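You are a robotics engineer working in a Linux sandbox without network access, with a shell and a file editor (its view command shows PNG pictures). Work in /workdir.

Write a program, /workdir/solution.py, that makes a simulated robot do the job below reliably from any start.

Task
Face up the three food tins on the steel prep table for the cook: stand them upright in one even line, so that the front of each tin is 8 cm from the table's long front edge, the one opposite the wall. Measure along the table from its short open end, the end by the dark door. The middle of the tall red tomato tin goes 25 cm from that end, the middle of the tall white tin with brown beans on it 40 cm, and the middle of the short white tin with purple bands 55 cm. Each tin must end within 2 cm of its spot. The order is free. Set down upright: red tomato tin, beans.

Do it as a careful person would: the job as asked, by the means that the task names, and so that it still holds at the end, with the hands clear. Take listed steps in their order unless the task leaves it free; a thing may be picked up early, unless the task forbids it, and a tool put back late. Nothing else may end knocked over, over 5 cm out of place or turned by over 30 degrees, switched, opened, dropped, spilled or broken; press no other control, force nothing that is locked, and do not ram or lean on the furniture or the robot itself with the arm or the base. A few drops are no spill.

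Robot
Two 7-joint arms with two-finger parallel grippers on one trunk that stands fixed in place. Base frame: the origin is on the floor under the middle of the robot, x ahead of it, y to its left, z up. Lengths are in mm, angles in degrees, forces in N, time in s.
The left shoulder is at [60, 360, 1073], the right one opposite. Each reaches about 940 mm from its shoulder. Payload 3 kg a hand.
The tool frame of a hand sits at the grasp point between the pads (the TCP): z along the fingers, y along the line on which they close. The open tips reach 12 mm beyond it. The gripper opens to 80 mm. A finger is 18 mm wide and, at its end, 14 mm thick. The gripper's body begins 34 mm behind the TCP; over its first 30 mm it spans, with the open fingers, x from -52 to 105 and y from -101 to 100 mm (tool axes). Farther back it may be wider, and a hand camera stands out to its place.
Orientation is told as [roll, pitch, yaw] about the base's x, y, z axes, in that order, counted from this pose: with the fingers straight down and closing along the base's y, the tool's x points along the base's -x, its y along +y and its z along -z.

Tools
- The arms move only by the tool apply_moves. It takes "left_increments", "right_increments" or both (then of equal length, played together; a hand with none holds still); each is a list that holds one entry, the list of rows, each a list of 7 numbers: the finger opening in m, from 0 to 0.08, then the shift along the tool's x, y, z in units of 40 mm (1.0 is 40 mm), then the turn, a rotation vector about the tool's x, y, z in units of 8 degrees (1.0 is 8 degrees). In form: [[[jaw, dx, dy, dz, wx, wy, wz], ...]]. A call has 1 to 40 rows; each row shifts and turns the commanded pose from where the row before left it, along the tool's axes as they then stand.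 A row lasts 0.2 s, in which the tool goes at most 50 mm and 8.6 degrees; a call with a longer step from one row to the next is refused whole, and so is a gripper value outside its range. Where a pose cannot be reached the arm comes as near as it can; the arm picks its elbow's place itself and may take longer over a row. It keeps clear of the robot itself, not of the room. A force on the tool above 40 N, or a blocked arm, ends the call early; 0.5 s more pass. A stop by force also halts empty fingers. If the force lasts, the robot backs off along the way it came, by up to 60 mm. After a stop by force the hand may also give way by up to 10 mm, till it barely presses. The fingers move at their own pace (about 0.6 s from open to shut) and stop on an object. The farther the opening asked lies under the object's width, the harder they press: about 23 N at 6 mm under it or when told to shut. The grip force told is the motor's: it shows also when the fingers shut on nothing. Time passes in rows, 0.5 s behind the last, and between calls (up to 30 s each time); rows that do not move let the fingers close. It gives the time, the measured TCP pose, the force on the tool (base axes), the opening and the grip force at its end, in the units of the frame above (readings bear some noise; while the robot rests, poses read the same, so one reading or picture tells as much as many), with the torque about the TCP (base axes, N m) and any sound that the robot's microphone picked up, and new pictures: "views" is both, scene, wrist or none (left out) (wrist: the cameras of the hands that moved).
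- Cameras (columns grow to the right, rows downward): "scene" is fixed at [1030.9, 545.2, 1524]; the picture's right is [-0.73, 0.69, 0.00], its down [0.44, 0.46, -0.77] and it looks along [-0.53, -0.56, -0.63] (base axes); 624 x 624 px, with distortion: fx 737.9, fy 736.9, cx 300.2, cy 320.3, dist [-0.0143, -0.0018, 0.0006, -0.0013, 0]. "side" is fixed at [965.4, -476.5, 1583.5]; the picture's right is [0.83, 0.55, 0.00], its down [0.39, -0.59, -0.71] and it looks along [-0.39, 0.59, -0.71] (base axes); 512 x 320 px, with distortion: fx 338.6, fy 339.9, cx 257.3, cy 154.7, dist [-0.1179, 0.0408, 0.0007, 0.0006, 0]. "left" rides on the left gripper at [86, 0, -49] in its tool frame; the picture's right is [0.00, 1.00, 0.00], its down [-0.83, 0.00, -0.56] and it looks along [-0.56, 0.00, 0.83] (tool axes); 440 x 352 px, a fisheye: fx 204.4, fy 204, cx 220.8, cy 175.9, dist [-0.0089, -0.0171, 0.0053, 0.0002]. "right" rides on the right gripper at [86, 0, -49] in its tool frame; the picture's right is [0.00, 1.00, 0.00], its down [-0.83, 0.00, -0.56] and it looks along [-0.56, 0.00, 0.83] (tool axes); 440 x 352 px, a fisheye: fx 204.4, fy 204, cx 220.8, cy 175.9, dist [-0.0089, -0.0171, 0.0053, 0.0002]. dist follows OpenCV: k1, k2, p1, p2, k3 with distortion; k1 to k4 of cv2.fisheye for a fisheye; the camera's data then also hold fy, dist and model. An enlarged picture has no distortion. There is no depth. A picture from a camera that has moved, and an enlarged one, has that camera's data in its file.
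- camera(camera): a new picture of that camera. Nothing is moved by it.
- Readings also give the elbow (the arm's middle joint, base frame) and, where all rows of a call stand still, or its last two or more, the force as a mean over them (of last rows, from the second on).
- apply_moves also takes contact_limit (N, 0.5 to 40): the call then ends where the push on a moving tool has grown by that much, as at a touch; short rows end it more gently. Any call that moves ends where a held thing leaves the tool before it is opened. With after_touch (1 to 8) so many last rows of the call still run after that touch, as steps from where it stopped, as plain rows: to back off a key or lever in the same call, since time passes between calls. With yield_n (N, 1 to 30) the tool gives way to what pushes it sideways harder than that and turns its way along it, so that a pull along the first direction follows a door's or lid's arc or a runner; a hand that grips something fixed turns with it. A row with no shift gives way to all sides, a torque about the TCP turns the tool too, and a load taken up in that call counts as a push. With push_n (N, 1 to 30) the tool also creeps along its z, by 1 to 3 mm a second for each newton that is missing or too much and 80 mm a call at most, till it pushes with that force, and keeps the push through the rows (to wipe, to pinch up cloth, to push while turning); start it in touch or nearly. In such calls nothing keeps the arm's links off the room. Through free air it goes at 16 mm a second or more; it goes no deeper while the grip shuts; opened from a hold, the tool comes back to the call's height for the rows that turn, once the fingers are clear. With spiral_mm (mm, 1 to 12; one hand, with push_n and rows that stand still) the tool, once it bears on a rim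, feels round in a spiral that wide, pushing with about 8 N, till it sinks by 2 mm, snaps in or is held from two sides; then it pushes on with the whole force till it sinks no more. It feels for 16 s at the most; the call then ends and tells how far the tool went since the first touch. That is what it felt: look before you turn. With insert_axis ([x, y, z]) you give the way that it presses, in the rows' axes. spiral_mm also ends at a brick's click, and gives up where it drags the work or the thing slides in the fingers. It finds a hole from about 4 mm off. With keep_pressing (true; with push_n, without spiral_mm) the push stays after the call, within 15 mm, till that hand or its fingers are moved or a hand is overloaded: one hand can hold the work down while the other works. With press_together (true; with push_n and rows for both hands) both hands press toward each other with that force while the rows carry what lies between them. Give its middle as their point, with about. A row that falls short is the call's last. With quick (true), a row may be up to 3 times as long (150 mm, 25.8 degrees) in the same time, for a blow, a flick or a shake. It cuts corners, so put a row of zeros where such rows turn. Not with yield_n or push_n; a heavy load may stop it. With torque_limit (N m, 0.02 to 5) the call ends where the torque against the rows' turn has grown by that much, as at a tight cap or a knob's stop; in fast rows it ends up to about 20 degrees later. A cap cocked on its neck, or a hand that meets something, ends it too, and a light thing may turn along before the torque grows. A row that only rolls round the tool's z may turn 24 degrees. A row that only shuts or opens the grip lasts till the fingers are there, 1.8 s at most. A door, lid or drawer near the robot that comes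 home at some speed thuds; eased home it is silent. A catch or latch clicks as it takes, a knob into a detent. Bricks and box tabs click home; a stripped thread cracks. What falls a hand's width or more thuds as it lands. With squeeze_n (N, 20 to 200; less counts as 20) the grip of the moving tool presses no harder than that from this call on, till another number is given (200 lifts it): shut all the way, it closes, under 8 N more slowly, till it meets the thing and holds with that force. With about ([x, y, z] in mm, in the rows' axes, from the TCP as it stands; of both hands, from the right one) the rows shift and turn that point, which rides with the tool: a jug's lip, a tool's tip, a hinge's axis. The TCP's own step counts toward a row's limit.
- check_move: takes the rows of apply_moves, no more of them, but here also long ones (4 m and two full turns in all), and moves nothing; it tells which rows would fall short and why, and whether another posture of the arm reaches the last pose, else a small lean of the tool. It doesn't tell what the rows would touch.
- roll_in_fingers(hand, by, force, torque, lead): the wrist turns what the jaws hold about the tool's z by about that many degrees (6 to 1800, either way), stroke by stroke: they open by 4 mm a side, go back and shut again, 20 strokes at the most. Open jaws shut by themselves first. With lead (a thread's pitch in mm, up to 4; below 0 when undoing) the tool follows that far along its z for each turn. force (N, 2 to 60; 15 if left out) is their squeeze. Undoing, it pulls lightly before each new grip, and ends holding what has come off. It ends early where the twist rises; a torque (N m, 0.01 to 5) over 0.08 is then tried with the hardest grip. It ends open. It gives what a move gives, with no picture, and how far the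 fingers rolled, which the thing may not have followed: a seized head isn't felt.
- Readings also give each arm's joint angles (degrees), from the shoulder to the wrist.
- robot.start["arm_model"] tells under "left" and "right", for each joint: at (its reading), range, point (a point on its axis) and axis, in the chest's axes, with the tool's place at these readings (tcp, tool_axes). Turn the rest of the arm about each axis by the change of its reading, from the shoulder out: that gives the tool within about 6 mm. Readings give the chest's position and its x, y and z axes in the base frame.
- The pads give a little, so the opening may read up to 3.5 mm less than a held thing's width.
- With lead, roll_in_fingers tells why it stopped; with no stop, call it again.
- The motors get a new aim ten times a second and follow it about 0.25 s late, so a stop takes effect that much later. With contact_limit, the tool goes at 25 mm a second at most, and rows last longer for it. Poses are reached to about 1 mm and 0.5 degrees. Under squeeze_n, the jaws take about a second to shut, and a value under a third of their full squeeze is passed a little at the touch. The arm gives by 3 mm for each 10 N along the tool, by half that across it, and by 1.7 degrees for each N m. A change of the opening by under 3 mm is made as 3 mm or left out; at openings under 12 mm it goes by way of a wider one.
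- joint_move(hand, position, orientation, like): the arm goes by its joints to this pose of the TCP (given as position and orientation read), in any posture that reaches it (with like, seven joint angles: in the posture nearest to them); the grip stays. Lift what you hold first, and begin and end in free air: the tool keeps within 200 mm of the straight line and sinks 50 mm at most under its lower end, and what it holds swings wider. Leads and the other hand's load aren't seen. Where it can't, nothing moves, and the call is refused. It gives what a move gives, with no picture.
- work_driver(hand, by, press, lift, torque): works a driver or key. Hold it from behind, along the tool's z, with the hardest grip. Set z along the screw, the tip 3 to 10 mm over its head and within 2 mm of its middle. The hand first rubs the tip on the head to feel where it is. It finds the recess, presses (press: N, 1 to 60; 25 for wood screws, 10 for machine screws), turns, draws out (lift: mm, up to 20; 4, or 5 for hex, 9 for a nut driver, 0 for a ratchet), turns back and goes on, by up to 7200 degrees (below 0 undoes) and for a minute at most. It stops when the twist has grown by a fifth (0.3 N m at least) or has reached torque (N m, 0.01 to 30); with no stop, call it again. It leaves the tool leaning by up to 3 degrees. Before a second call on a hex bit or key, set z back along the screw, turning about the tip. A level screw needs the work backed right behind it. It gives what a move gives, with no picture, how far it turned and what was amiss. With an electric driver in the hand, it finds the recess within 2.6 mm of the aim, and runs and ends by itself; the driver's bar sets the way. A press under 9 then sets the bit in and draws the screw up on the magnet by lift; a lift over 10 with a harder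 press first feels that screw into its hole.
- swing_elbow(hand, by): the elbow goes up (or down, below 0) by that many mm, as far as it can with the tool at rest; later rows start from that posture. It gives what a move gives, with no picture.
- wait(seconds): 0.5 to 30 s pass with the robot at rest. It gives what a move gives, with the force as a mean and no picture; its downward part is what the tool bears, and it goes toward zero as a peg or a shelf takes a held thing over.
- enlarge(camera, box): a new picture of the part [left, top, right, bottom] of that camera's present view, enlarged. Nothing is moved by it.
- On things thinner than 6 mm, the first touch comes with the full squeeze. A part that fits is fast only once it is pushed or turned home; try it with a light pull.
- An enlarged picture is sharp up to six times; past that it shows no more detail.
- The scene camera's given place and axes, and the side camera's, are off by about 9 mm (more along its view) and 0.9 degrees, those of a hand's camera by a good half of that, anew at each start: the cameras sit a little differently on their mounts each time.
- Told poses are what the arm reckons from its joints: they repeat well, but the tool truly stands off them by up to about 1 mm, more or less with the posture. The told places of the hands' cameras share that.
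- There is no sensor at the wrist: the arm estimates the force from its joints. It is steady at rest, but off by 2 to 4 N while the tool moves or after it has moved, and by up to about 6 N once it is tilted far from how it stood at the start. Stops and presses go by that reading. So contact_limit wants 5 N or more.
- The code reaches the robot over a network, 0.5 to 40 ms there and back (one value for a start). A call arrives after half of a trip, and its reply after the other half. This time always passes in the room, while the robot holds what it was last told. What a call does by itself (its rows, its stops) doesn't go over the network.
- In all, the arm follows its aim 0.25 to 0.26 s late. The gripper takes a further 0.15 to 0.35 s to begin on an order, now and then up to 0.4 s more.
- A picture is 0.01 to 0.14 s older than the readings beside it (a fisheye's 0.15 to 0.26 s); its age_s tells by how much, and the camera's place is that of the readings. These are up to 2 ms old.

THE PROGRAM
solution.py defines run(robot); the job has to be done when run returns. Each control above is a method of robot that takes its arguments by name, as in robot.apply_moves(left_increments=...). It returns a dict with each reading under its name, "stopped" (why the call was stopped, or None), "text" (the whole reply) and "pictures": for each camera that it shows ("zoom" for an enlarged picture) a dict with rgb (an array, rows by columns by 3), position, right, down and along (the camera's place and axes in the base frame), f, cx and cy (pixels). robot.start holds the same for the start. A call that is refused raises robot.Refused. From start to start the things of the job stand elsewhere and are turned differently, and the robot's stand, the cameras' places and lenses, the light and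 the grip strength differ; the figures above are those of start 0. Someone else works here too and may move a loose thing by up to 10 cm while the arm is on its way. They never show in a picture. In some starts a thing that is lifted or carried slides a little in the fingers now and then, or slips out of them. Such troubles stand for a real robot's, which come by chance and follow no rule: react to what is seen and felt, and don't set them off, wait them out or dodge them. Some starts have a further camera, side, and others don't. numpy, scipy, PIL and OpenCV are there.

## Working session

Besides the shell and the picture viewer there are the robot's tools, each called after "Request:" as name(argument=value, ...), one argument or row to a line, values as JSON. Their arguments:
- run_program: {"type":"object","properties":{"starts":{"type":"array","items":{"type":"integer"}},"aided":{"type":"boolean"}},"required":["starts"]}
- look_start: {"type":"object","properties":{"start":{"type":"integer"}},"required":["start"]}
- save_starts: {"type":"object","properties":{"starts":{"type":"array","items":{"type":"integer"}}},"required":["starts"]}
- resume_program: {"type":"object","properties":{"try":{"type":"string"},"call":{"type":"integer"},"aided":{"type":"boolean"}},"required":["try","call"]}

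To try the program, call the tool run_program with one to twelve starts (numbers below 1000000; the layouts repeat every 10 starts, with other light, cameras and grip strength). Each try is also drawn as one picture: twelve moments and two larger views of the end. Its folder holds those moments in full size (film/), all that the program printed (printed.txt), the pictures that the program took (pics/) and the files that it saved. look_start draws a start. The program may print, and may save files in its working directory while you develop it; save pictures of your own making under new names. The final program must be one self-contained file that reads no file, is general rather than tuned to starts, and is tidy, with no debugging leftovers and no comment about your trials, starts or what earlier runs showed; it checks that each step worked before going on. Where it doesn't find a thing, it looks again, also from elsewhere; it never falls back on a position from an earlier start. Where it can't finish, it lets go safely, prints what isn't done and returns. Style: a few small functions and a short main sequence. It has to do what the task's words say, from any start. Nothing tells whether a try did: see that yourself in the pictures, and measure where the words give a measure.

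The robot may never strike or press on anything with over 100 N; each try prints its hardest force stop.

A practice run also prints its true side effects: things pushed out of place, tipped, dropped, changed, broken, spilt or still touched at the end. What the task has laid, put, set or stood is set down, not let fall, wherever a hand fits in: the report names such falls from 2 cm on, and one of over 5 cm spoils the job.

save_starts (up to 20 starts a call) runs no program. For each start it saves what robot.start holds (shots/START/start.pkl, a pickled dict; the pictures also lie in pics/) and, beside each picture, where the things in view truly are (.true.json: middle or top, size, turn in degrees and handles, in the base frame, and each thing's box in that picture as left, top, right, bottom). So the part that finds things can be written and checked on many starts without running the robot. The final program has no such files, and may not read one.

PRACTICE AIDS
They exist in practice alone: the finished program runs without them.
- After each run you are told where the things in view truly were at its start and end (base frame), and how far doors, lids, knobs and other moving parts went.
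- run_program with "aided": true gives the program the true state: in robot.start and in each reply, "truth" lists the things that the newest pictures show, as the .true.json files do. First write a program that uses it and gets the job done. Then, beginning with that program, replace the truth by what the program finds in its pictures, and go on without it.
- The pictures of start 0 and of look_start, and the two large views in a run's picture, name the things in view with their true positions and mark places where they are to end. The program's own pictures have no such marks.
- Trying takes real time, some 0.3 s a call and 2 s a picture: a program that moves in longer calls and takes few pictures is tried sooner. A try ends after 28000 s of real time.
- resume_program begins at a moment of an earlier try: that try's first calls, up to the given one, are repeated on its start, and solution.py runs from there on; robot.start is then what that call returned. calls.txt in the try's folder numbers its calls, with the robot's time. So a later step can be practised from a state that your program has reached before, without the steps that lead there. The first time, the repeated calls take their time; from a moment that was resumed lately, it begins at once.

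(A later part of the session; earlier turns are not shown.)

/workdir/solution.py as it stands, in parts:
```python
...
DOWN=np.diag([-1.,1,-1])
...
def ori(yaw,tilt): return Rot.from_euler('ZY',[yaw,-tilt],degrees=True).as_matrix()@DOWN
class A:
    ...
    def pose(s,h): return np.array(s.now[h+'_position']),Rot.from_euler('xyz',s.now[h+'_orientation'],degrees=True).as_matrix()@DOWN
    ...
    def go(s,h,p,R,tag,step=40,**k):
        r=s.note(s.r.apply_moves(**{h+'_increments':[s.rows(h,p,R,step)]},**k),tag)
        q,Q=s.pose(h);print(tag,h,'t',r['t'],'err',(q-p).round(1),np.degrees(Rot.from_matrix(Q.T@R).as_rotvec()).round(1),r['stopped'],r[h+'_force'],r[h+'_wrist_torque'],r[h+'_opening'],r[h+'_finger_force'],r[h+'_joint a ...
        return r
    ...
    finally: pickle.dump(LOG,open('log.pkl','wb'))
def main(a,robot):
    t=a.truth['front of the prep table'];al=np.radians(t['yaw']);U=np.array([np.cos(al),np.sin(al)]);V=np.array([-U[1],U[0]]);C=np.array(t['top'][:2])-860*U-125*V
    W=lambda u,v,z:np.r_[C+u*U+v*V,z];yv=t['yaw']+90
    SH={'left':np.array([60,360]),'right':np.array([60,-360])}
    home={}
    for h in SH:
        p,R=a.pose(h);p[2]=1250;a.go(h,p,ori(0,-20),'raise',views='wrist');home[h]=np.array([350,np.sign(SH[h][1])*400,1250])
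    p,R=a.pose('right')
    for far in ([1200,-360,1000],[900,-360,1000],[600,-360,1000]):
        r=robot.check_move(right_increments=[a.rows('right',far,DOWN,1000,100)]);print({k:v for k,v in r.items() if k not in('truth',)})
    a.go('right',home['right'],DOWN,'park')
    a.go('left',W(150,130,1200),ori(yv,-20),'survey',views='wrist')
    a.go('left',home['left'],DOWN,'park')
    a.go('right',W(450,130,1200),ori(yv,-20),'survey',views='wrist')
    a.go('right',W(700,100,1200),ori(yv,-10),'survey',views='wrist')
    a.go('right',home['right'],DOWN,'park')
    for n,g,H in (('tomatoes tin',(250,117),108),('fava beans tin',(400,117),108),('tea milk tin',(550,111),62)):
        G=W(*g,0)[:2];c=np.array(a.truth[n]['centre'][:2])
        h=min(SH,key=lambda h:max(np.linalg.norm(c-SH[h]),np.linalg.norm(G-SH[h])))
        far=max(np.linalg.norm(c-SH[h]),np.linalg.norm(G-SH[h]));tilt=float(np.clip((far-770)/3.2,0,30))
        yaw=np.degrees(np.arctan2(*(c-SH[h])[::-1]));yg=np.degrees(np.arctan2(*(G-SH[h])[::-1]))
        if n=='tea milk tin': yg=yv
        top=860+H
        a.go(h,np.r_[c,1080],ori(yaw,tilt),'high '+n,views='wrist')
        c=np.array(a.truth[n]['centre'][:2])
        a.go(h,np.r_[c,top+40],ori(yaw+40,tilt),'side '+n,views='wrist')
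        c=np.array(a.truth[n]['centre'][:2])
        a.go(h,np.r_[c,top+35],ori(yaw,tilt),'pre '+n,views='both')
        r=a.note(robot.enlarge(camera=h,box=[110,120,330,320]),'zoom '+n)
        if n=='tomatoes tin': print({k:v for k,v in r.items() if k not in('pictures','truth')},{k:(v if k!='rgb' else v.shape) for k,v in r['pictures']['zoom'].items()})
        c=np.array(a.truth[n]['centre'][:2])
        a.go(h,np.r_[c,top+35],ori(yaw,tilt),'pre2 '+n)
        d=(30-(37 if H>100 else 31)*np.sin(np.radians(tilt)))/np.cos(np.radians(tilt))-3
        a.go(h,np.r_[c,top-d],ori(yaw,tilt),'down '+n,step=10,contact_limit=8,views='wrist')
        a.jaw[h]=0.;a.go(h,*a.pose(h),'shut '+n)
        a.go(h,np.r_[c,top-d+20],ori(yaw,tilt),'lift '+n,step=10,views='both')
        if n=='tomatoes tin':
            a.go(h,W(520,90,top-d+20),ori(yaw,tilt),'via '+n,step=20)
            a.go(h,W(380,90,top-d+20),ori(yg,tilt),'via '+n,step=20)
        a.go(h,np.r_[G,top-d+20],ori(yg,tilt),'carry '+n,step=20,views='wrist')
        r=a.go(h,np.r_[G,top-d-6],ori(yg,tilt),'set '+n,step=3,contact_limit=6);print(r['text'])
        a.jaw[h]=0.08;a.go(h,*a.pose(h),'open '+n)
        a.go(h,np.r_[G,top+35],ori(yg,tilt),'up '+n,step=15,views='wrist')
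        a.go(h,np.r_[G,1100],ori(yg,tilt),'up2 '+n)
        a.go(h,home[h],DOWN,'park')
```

View /workdir/dev/m.png

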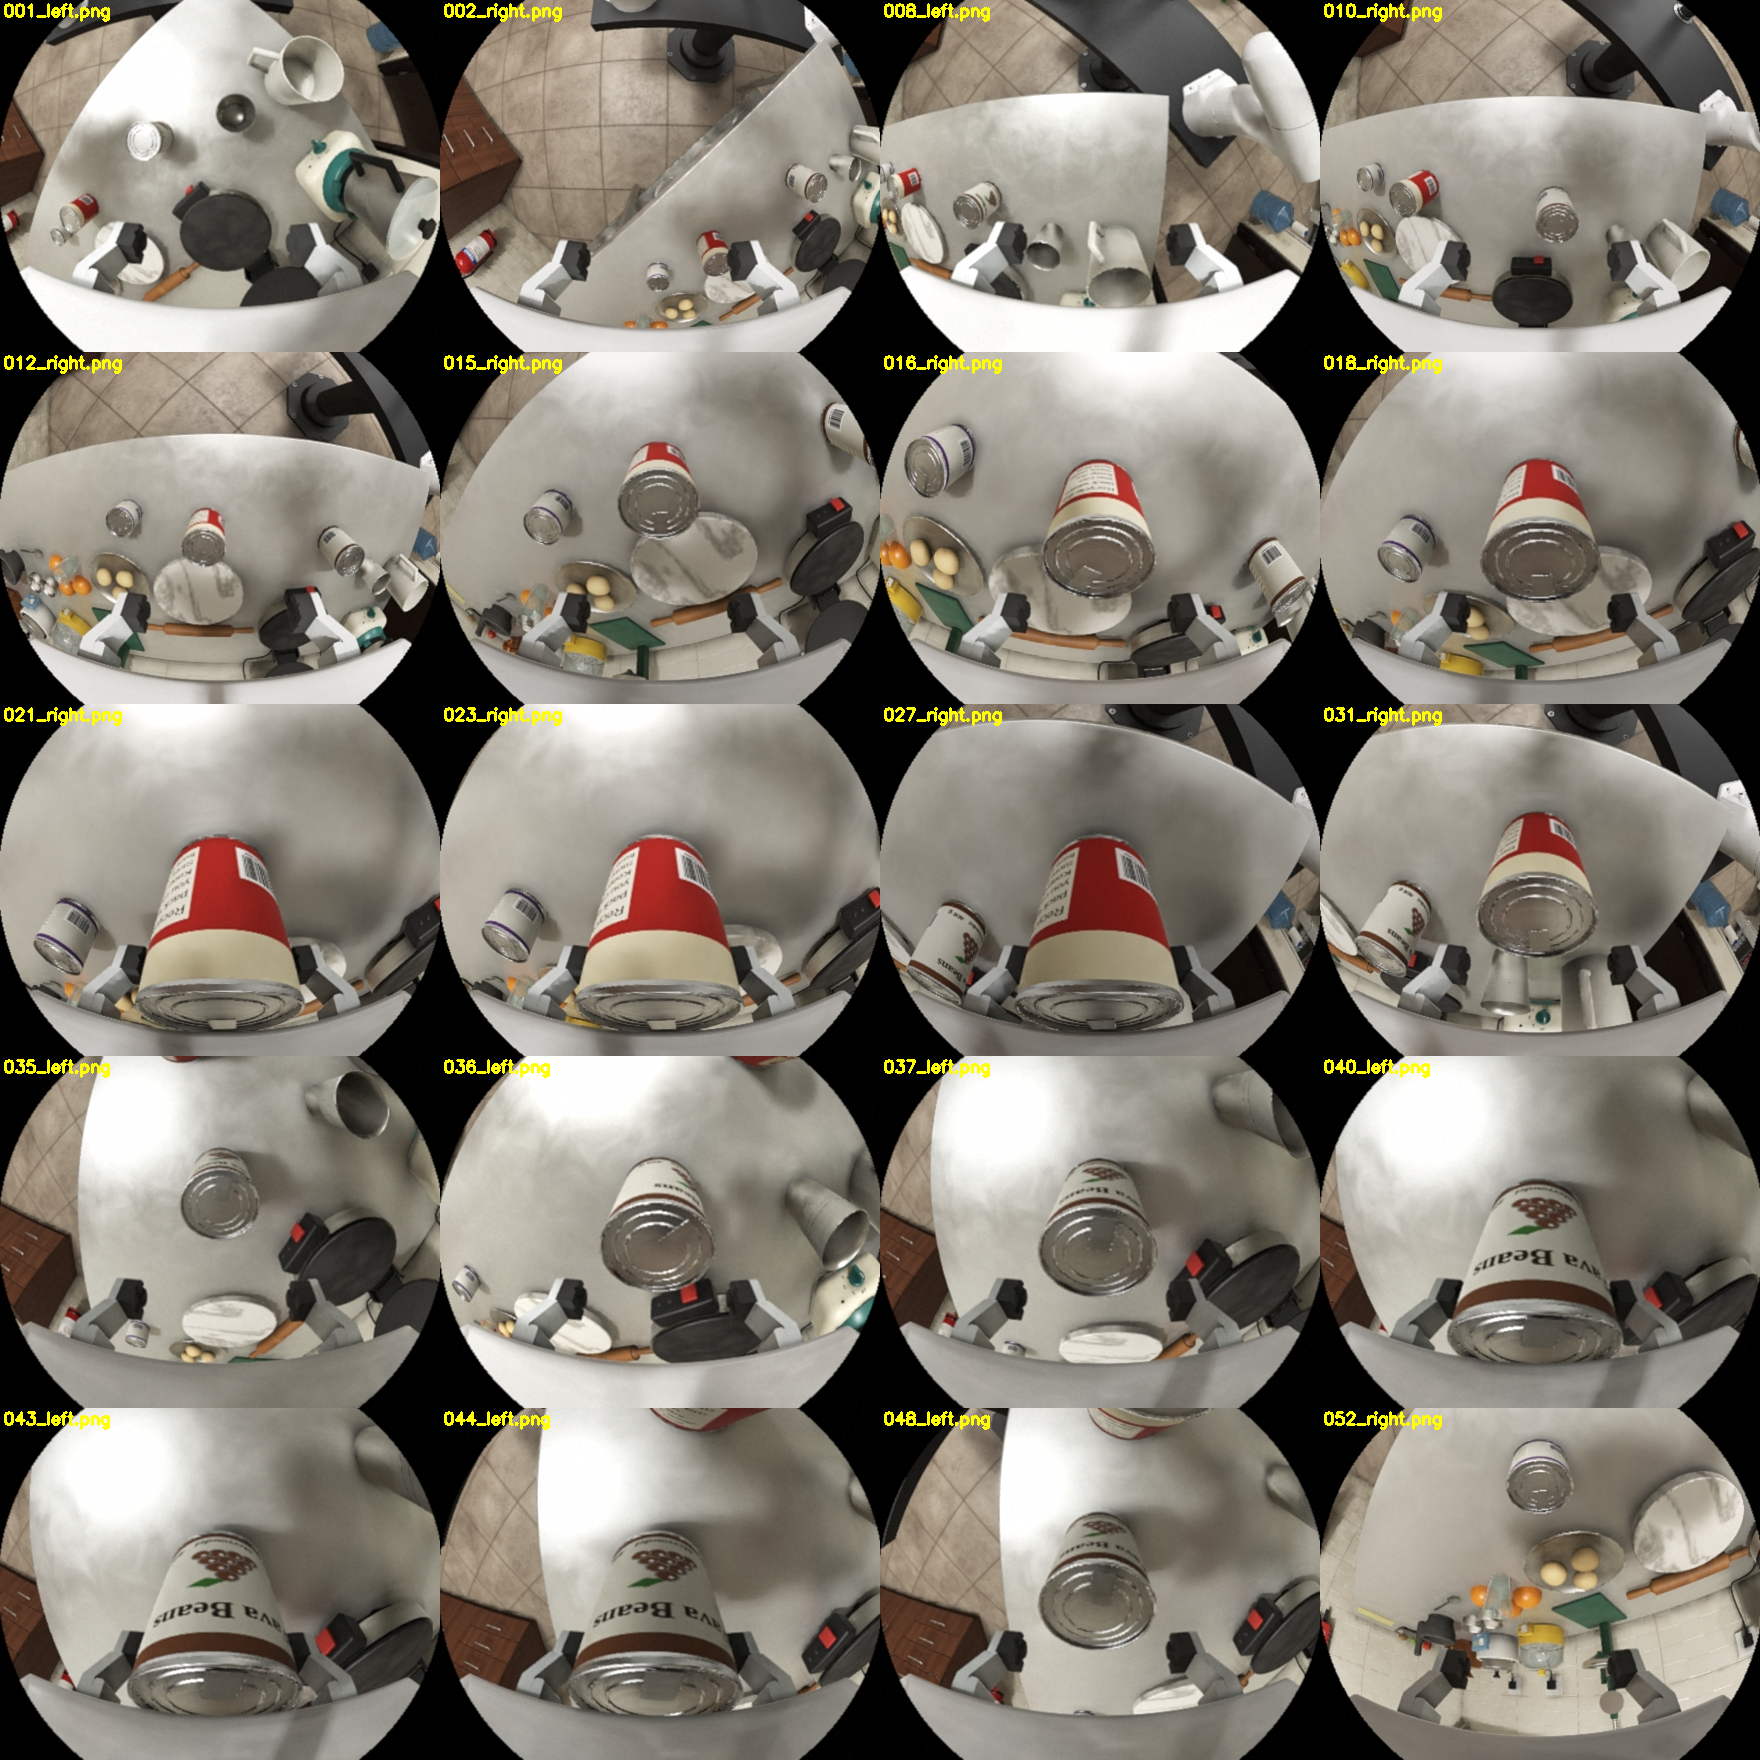

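View /workdir/dev/m2.png

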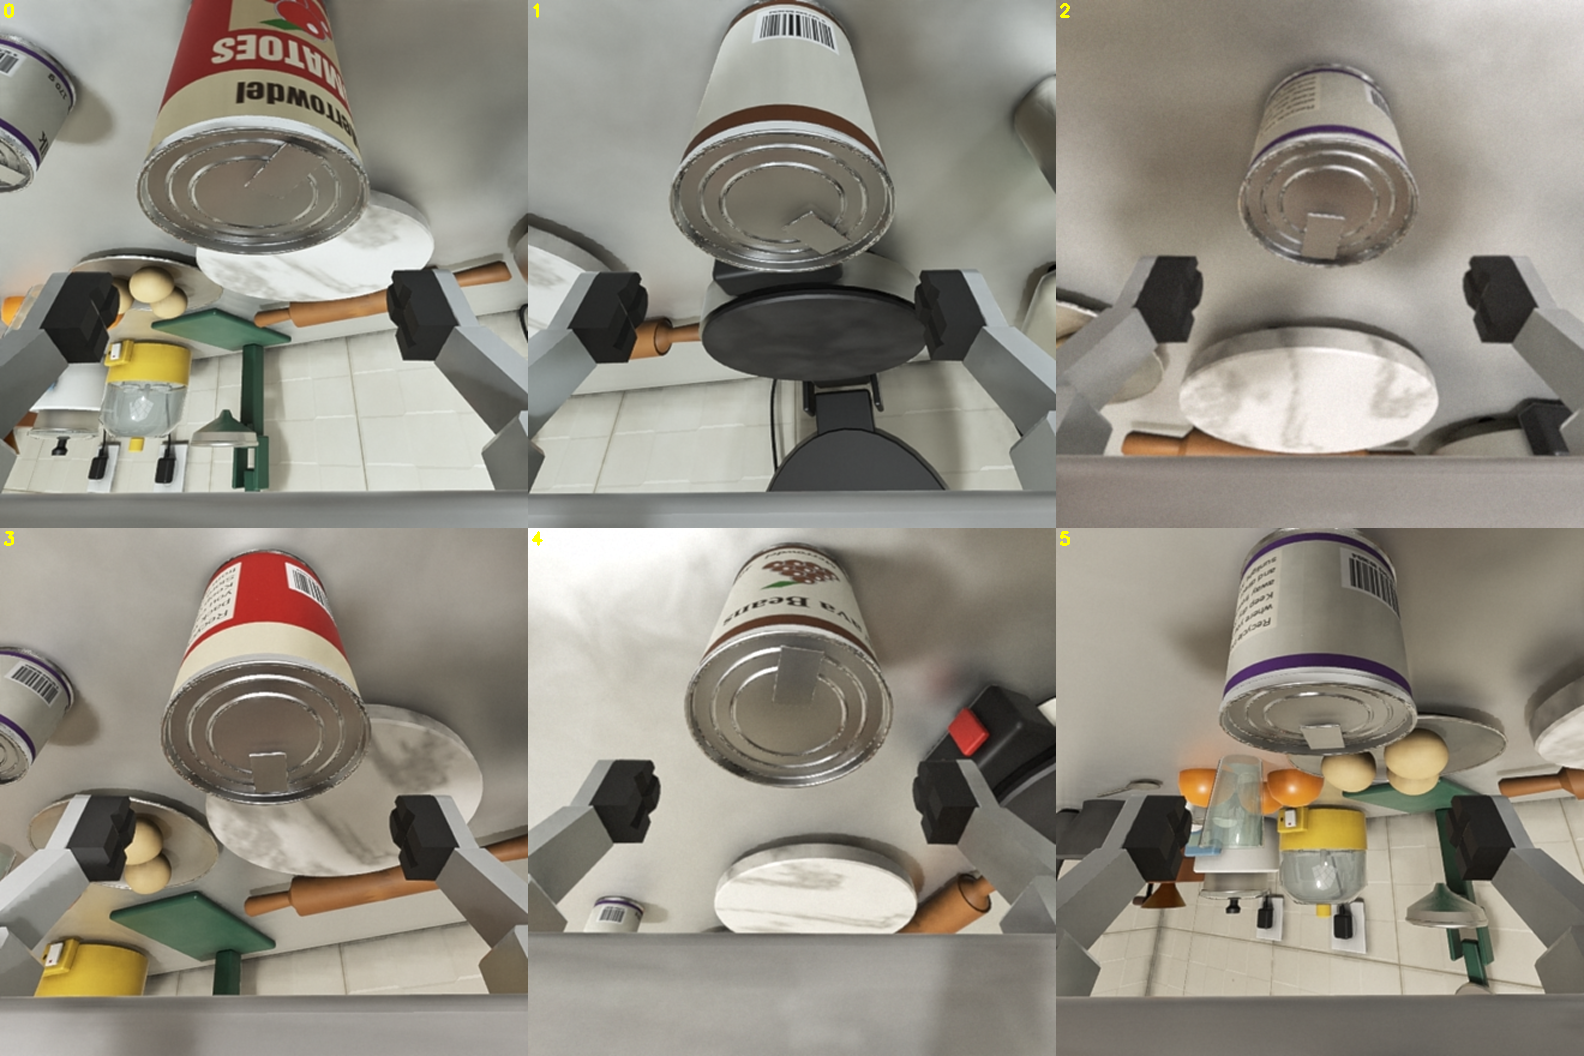

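```bash
cd /workdir; python3 - <<'E'
s=open('solution.py').read()
i=s.index('def main(a,robot):')
s=s[:i]+'''def main(a,robot):
    t=a.truth['front of the prep table'];al=np.radians(t['yaw']);U=np.array([np.cos(al),np.sin(al)]);V=np.array([-U[1],U[0]]);C=np.array(t['top'][:2])-860*U-125*V
    W=lambda u,v,z:np.r_[C+u*U+v*V,z];yv=t['yaw']+90
    SH={'left':np.array([60,360]),'right':np.array([60,-360])}
    home={}
    for h in SH:
        p,R=a.pose(h);p[2]=1230;a.go(h,p,DOWN,'raise');sg=np.sign(SH[h][1]);home[h]=np.array([300,sg*480,1250])
    for h in ('right','left') if a.pose('left')[0][1]<100 else ('left','right'):
        a.go(h,home[h],DOWN,'park')
    for h in SH:
        a.go(h,[520,np.sign(SH[h][1])*250,1250],ori(0,-15),'rough',views='wrist');a.go(h,home[h],DOWN,'park')
    last=None
    for u in (130,440,750):
        p=W(u,110,1130);h=min(SH,key=lambda h:np.linalg.norm(p[:2]-SH[h]))
        if last and last!=h: a.go(last,home[last],DOWN,'park')
        d=p[:2]-SH[h];p[:2]=SH[h]+d*min(1,690/np.linalg.norm(d))
        a.go(h,p,ori(yv,-10),'survey',views='wrist');last=h
    for n,g,H in (('tomatoes tin',(250,117),108),('fava beans tin',(400,117),108),('tea milk tin',(550,111),62)):
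      for k in range(3):
        G=W(*g,0)[:2];c=np.array(a.truth[n]['centre'][:2])
        if np.linalg.norm(c-G)<10 or a.truth[n]['tilt']>5: break
        h=min(SH,key=lambda h:max(np.linalg.norm(c-SH[h]),np.linalg.norm(G-SH[h])))
        if last and last!=h: a.go(last,home[last],DOWN,'park')
        last=h
        far=max(np.linalg.norm(c-SH[h]),np.linalg.norm(G-SH[h]));tilt=float(np.clip((far-770)/3.2,0,30))
        yaw=np.degrees(np.arctan2(*(c-SH[h])[::-1]));yg=np.degrees(np.arctan2(*(G-SH[h])[::-1]))
        if n=='tea milk tin': yg=yv
        top=860+H
        a.go(h,np.r_[c,1060],ori(yaw,tilt),'high '+n,views='wrist')
        c0=c;c=np.array(a.truth[n]['centre'][:2])
        if np.linalg.norm(c-c0)>4: print('MOVED',n,c0,c);continue
        a.go(h,np.r_[c,top+35],ori(yaw,tilt),'pre '+n,views='wrist')
        c0=c;c=np.array(a.truth[n]['centre'][:2])
        if np.linalg.norm(c-c0)>4: print('MOVED',n,c0,c);a.go(h,np.r_[c0,1060],ori(yaw,tilt),'back');continue
        d=(30-(37 if H>100 else 31)*np.sin(np.radians(tilt)))/np.cos(np.radians(tilt))-3
        r=a.go(h,np.r_[c,top-d],ori(yaw,tilt),'down '+n,step=10,contact_limit=8)
        if r['stopped']: print('BUMP');a.go(h,np.r_[c,1060],ori(yaw,tilt),'back',views='wrist');continue
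        a.jaw[h]=0.;r=a.go(h,*a.pose(h),'shut '+n,views='wrist')
        steps=[(np.r_[c,top-d+25],yaw,10)]
        if n=='tomatoes tin': steps+=[(W(520,90,top-d+25),yaw,20),(W(380,90,top-d+25),yg,20)]
        steps+=[(np.r_[G,top-d+25],yg,20)]
        for j,(p,y,st) in enumerate(steps):
            r=a.go(h,p,ori(y,tilt),'carry '+n,step=st,views='wrist' if j==len(steps)-1 else 'none')
            if r['stopped'] or r[h+'_opening']<50: print('SLIP',r['text']);break
        else: r=a.go(h,np.r_[G,top-d-6],ori(yg,tilt),'set '+n,step=3,contact_limit=6)
        a.jaw[h]=0.08;p,R=a.pose(h);a.go(h,p,R,'open '+n)
        a.go(h,np.r_[p[:2],1060],R,'up '+n,step=25,views='wrist')
        print(a.truth[n])
    a.go(last,home[last],DOWN,'park')
'''
open('solution.py','w').write(s)
E
cp solution.py dev/collect2.py
```

```text
(no output)
```

Request:
run_program(
  starts=[1,3,4,5,6,7,8,9,10,12,14,16],
  aided=true,
)

```text
start 1: the program ran to its end; ended at 107 s after 47 calls; force stops 0; side effects: none; picture: runs/004_start1/film.png
truly, at the start (base frame, mm): tomatoes tin middle [771.0, -43.0, 914.0], turned 168.0 degrees; front of the prep table top [923.0, -279.0, 860.0], turned -45.0 degrees; fava beans tin middle [666.0, 91.0, 914.0], turned -39.0 degrees; tea milk tin middle [851.0, -172.0, 891.0], turned -48.0 degrees; steel tumbler middle [636.0, 283.0, 910.0], turned -45.0 degrees; yoghurt jug middle [545.0, 387.0, 940.0], turned -105.0 degrees; roti maker switch middle [807.0, 183.0, 888.0], turned to -8.0 degrees (shut -8.0, open 8.0); mixer speed knob middle [696.0, 470.0, 922.0], turned to 0.0 degrees (shut 0.0, open 135.0); mixer jar middle [746.0, 520.0, 1083.0], turned -135.0 degrees; mixer jar lid middle [763.0, 538.0, 1187.0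], turned -135.0 degrees; roti maker middle [924.0, 274.0, 902.0], turned -45.0 degrees; mixer grinder middle [763.0, 538.0, 939.0], turned -45.0 degrees
truly, at the end (base frame, mm): tomatoes tin middle [487.0, 147.0, 914.0], turned 165.0 degrees; front of the prep table top [923.0, -279.0, 860.0], turned -45.0 degrees; fava beans tin middle [592.0, 41.0, 914.0], turned -46.0 degrees; tea milk tin middle [695.0, -69.0, 891.0], turned -17.0 degrees; yoghurt jug middle [545.0, 387.0, 940.0], turned -105.0 degrees
truly, parts that move: roti maker switch turns from -8 (shut) to 8 (open) degrees: -8 at the start, -8 to -8 on the way, -8 at the end; mixer speed knob turns from 0 (shut) to 135 (open) degrees: 0 at the start, 0 to 0 on the way, 0 at the end; roti maker lid turns from 0 (shut) to 100 (open) degrees: 100 at the start, 100 to 100 on the way, 100 at the end
pen fava beans tin left t 79.2 err [0.  0.  0.1] [0. 0. 0.] None [1.9, 1.1, -0.4] [-0.08, 0.11, 0.18] 79.9 0.1 [21.4, 21.2, 10.2, 110.2, -5.1, 48.9, 3.4]
up fava beans tin left t 80.7 err [-0.9  0.2  0.3] [0. 0. 0.] None [1.4, 0.5, -0.1] [-0.09, 0.05, -0.07] 79.9 0.1 [20.8, 13.2, 11.1, 103.2, -3.0, 63.8, 2.0]
{'name': 'fava beans tin', 'centre': [592.0, 41.0, 914.0], 'size': [74.0, 74.0, 108.0], 'yaw': -46.0, 'tilt': 0, 'foot_top_z': [860.0, 968.0]}
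park left t 84.3 err [ 1.6  0.7 -0.8] [ 0.1  0.1 -0.4] None [0.6, 2.1, 0.8] [-0.13, -0.08, -0.19] 79.9 0.0 [-2.0, -53.0, -13.6, 134.8, -11.0, 97.1, -12.0]
high tea milk tin right t 88.2 err [ 0.  -0.5  1.4] [-0.2 -0.  -0.3] None [-0.2, 1.0, -0.4] [-0.15, 0.04, -0.17] 79.9 0.0 [16.1, 47.0, -5.1, 53.2, 4.0, 66.5, -1.2]
pre tea milk tin right t 89.5 err [ 0.5  0.1 -0.9] [0.1 0.2 0.2] None [-0.3, -1.0, -0.7] [-0.05, 0.17, 0.0] 79.9 0.1 [16.1, 49.8, -4.4, 63.9, 4.2, 52.9, -2.0]
down tea milk tin right t 92.2 err [-0.1 -0.4 -0.7] [0.1 0.2 0.2] None [-2.8, -0.5, 0.7] [0.06, -0.11, 0.01] 79.9 0.1 [17.3, 53.6, -6.1, 65.4, 6.4, 47.7, -3.1]
shut tea milk tin right t 93.9 err [0.  0.  0.1] [0. 0. 0.] None [-2.9, -0.4, 0.6] [0.07, -0.11, -0.01] 61.2 35.4 [17.3, 53.6, -6.1, 65.5, 6.4, 47.7, -3.1]
carry tea milk tin right t 95.1 err [0.3 0.  0.7] [-0.1 -0.  -0.3] None [-0.6, -1.5, -2.2] [0.22, 0.16, -0.02] 61.2 34.6 [17.4, 51.8, -6.4, 64.7, 6.1, 50.3, -2.4]
carry tea milk tin right t 97.6 err [ 0.  -0.2  0.4] [ 0.  -0.4 -0.3] None [-0.4, -1.7, -2.6] [0.13, 0.04, -0.13] 61.2 35.6 [20.0, 29.6, 4.4, 102.6, 4.3, 35.8, -24.3]
set tea milk tin right t 100.5 err [1.2 0.4 5.3] [0.  0.2 0.2] stopped in row 11 (right hand): the force on the tool changed by as much as was asked; the commanded pose now lies on the row's line, as far along as the tool got [1.0, -0.6, -0.9] [-0.02, 0.1, 0.04] 61.2 34.7 [19.7, 32.2, 4.8, 103.0, 4.5, 32.4, -25.2]
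open tea milk tin right t 101.7 err [0. 0. 0.] [0. 0. 0.] None [0.5, -0.7, -0.4] [0.0, 0.17, 0.04] 79.9 0.1 [19.6, 32.2, 4.8, 103.0, 4.5, 32.4, -25.2]
up tea milk tin right t 103.7 err [-1.7 -0.2 -0.6] [-0.  -0.1 -0. ] None [0.7, -0.4, 1.6] [-0.01, 0.19, 0.0] 79.9 0.0 [19.0, 20.1, 5.3, 96.8, 4.0, 50.7, -23.5]
{'name': 'tea milk tin', 'centre': [695.0, -69.0, 891.0], 'size': [62.0, 62.0, 62.0], 'yaw': -17.0, 'tilt': 0, 'foot_top_z': [860.0, 922.0]}
park right t 107.2 err [ 1.1  0.  -1.3] [0.3 0.4 0.2] None [-0.5, -1.0, 0.6] [0.07, -0.02, -0.02] 79.9 0.1 [-4.2, -53.0, -12.6, 135.2, -9.7, 96.7, -13.3]

start 3: the program ran to its end; ended at 100 s after 47 calls; force stops 0; side effects: none; picture: runs/004_start3/film.png
truly, at the start (base frame, mm): tomatoes tin middle [682.0, -110.0, 914.0], turned -152.0 degrees; front of the prep table top [817.0, -315.0, 860.0], turned -45.0 degrees; fava beans tin middle [566.0, 93.0, 914.0], turned 26.0 degrees; tea milk tin middle [794.0, -268.0, 891.0], turned -35.0 degrees; steel tumbler middle [530.0, 247.0, 910.0], turned -45.0 degrees; mixer jar lid middle [658.0, 502.0, 1187.0], turned -135.0 degrees; roti maker switch middle [701.0, 147.0, 888.0], turned to -8.0 degrees (shut -8.0, open 8.0); mixer jar middle [640.0, 484.0, 1083.0], turned -135.0 degrees; yoghurt jug middle [439.0, 351.0, 940.0], turned -105.0 degrees; mixer speed knob middle [590.0, 434.0, 922.0], turned to 0.0 degrees (shut 0.0, open 135.0); roti maker middle [818.0, 239.0, 902.0], turned -45.0 degrees; roti maker lid middle [929.0, 349.0, 1066.0], turned to 100.0 degrees (shut 0.0, open 100.0); mixer grinder middle [658.0, 502.0, 939.0], turned -45.0 degrees
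truly, at the end (base frame, mm): tomatoes tin middle [375.0, 105.0, 914.0], turned -112.0 degrees; front of the prep table top [817.0, -315.0, 860.0], turned -45.0 degrees; fava beans tin middle [486.0, 5.0, 914.0], turned 15.0 degrees; tea milk tin middle [588.0, -104.0, 891.0], turned 3.0 degrees; yoghurt jug middle [439.0, 351.0, 940.0], turned -105.0 degrees; mixer jar lid middle [658.0, 502.0, 1187.0], turned -135.0 degrees; mixer jar middle [640.0, 484.0, 1083.0], turned -135.0 degrees; mixer speed knob middle [590.0, 434.0, 922.0], turned to 0.0 degrees (shut 0.0, open 135.0)
truly, parts that move: roti maker switch turns from -8 (shut) to 8 (open) degrees: -8 at the start, -8 to -8 on the way, -8 at the end; mixer speed knob turns from 0 (shut) to 135 (open) degrees: 0 at the start, 0 to 0 on the way, 0 at the end; roti maker lid turns from 0 (shut) to 100 (open) degrees: 100 at the start, 100 to 100 on the way, 100 at the end
, 2.7]
open fava beans tin left t 71.8 err [ 0.1 -0.1  0.3] [0. 0. 0.] None [-0.6, -0.8, 2.4] [0.04, 0.09, 0.11] 80.0 0.0 [26.6, 11.3, 13.5, 125.0, -3.9, 44.2, 2.7]
up fava beans tin left t 73.3 err [-0.8  0.1 -0.5] [0. 0. 0.] None [-1.4, 0.1, 2.3] [0.0, -0.09, 0.08] 80.0 0.2 [25.9, 1.8, 14.2, 118.1, -0.6, 60.3, 0.4]
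{'name': 'fava beans tin', 'centre': [486.0, 5.0, 914.0], 'size': [74.0, 74.0, 108.0], 'yaw': 15.0, 'tilt': 0, 'foot_top_z': [860.0, 968.0]}
park left t 76.7 err [-0.7  0.3 -2.1] [-0.2  0.1 -0.2] None [0.5, -1.6, 2.2] [0.18, 0.0, 0.08] 80.0 0.1 [1.3, -54.1, -15.5, 135.1, -12.4, 97.8, -9.8]
high tea milk tin right t 80.2 err [-0.5 -0.4  0.3] [ 0.1 -0.1 -0. ] None [-0.3, -1.0, -0.1] [0.28, -0.21, 0.09] 80.0 0.1 [12.0, 38.1, -7.7, 64.9, 5.0, 77.4, -2.2]
pre tea milk tin right t 81.4 err [0.3 0.7 0.4] [-0.2  0.2 -0. ] None [1.4, -1.1, -0.2] [0.05, 0.11, -0.09] 80.0 0.1 [13.6, 41.5, -9.0, 74.5, 6.4, 64.3, -3.0]
down tea milk tin right t 84.5 err [-0.4 -0.4 -0.9] [ 0.1 -0.2 -0. ] None [-0.5, 0.2, 0.9] [0.1, -0.18, 0.1] 80.0 0.0 [13.0, 45.8, -8.2, 76.5, 7.0, 58.4, -3.5]
shut tea milk tin right t 86.1 err [0.  0.1 0.2] [0. 0. 0.] None [-0.4, 0.3, 0.7] [0.09, -0.16, 0.1] 61.4 38.1 [13.0, 45.8, -8.2, 76.5, 7.0, 58.4, -3.5]
carry tea milk tin right t 87.2 err [ 0.3 -0.2  0.3] [ 0.1 -0.2 -0. ] None [0.8, 0.0, -3.0] [0.08, 0.05, -0.02] 61.4 37.4 [13.1, 43.9, -8.3, 75.8, 6.7, 60.9, -3.3]
carry tea milk tin right t 90.6 err [-0.8 -1.5 -1.2] [-0.3  0.3 -0. ] None [0.1, -0.3, -0.8] [0.19, -0.13, -0.02] 61.4 37.9 [23.9, 17.4, 1.8, 119.6, -1.0, 42.7, -18.6]
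set tea milk tin right t 93.3 err [-0.3  0.9  5.6] [0. 0. 0.] stopped in row 10 (right hand): the force on the tool changed by as much as was asked; the commanded pose now lies on the row's line, as far along as the tool got [0.5, 0.1, -1.3] [0.25, -0.05, 0.06] 61.4 37.7 [23.8, 20.3, 2.0, 119.4, -1.1, 40.4, -18.5]
open tea milk tin right t 94.2 err [0.1 0.  0.1] [0. 0. 0.] None [0.4, 0.3, 0.9] [0.22, -0.02, 0.01] 80.0 0.0 [23.8, 20.2, 2.0, 119.4, -1.1, 40.4, -18.5]
up tea milk tin right t 96.2 err [-0.2 -0.4 -1. ] [0. 0. 0.] None [0.2, -0.2, -0.2] [0.13, -0.08, -0.01] 80.0 0.2 [23.0, 7.1, 2.9, 111.3, -0.4, 61.6, -18.9]
{'name': 'tea milk tin', 'centre': [588.0, -104.0, 891.0], 'size': [62.0, 62.0, 62.0], 'yaw': 3.0, 'tilt': 0, 'foot_top_z': [860.0, 922.0]}
park right t 100.1 err [ 3.4 -0.3  2. ] [-0.2 -0.1  0.2] None [0.7, 1.3, -0.7] [0.03, 0.12, 0.04] 80.0 0.1 [-0.2, -52.8, -14.3, 134.1, -11.7, 97.7, -10.7]

start 4: the program ran to its end; ended at 98 s after 47 calls; force stops 0; side effects: none; picture: runs/004_start4/film.png
truly, at the start (base frame, mm): tomatoes tin middle [735.0, -42.0, 914.0], turned -66.0 degrees; front of the prep table top [923.0, -279.0, 860.0], turned -45.0 degrees; fava beans tin middle [694.0, 87.0, 914.0], turned -178.0 degrees; tea milk tin middle [760.0, -176.0, 891.0], turned -127.0 degrees; steel tumbler middle [636.0, 283.0, 910.0], turned -45.0 degrees; yoghurt jug middle [545.0, 386.0, 940.0], turned -105.0 degrees; mixer speed knob middle [696.0, 470.0, 922.0], turned to 0.0 degrees (shut 0.0, open 135.0); mixer jar middle [746.0, 520.0, 1083.0], turned -135.0 degrees; roti maker switch middle [808.0, 182.0, 888.0], turned to -8.0 degrees (shut -8.0, open 8.0); mixer jar lid middle [764.0, 537.0, 1187.0], turned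 -135.0 degrees; mixer grinder middle [764.0, 537.0, 939.0], turned -45.0 degrees; roti maker middle [925.0, 274.0, 902.0], turned -45.0 degrees
truly, at the end (base frame, mm): tomatoes tin middle [487.0, 148.0, 914.0], turned -41.0 degrees; front of the prep table top [923.0, -279.0, 860.0], turned -45.0 degrees; fava beans tin middle [592.0, 41.0, 914.0], turned 174.0 degrees; tea milk tin middle [693.0, -70.0, 891.0], turned -96.0 degrees; yoghurt jug middle [545.0, 386.0, 940.0], turned -105.0 degrees
truly, parts that move: mixer speed knob turns from 0 (shut) to 135 (open) degrees: 0 at the start, 0 to 0 on the way, 0 at the end; roti maker switch turns from -8 (shut) to 8 (open) degrees: -8 at the start, -8 to -8 on the way, -8 at the end
ns tin left t 71.2 err [0.  0.  0.1] [0. 0. 0.] None [2.3, -1.5, 1.1] [0.22, 0.09, -0.06] 79.9 0.1 [12.7, 22.0, 19.7, 110.1, -9.6, 49.4, 6.4]
up fava beans tin left t 72.7 err [-0.8  0.5 -0.3] [ 0.1 -0.   0. ] None [0.8, -1.8, -1.4] [0.33, 0.03, -0.03] 79.9 0.0 [11.7, 13.8, 21.1, 103.2, -5.5, 64.0, 3.7]
{'name': 'fava beans tin', 'centre': [592.0, 41.0, 914.0], 'size': [74.0, 74.0, 108.0], 'yaw': 174.0, 'tilt': 0, 'foot_top_z': [860.0, 968.0]}
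park left t 76.4 err [2.  0.8 1. ] [-0.1 -0.3 -0.2] None [0.3, -0.4, -1.2] [0.14, 0.06, -0.13] 79.9 0.1 [-9.2, -51.4, -9.7, 134.4, -7.6, 96.8, -16.4]
high tea milk tin right t 79.9 err [-0.4 -0.5  0.9] [-0.1 -0.  -0.2] None [1.4, -0.2, 0.8] [0.04, 0.0, 0.0] 79.9 0.1 [26.2, 34.7, -16.5, 71.6, 9.5, 75.1, -4.4]
pre tea milk tin right t 81.0 err [ 0.1  0.7 -0.4] [-0.1 -0.1  0.3] None [1.2, -1.2, 1.7] [0.12, 0.05, 0.02] 79.9 0.0 [27.6, 39.1, -17.2, 80.1, 12.1, 62.7, -6.5]
down tea milk tin right t 83.9 err [ 0.1  0.  -0.5] [-0.1 -0.1  0.3] None [0.9, 0.1, 2.2] [0.06, 0.04, 0.04] 79.9 0.0 [26.9, 43.4, -15.9, 82.2, 13.0, 56.3, -7.1]
shut tea milk tin right t 85.5 err [0.2 0.1 0.3] [ 0.3  0.4 -0.4] None [0.9, -1.5, 0.4] [0.17, 0.01, 0.04] 61.8 37.1 [26.8, 43.2, -15.8, 82.6, 13.3, 55.8, -6.9]
carry tea milk tin right t 86.7 err [-0.2  0.2 -0.4] [-0.1 -0.1 -0.1] None [1.0, -1.2, -1.2] [0.13, 0.07, -0.02] 61.8 37.0 [27.1, 41.4, -16.2, 81.8, 12.3, 58.7, -6.3]
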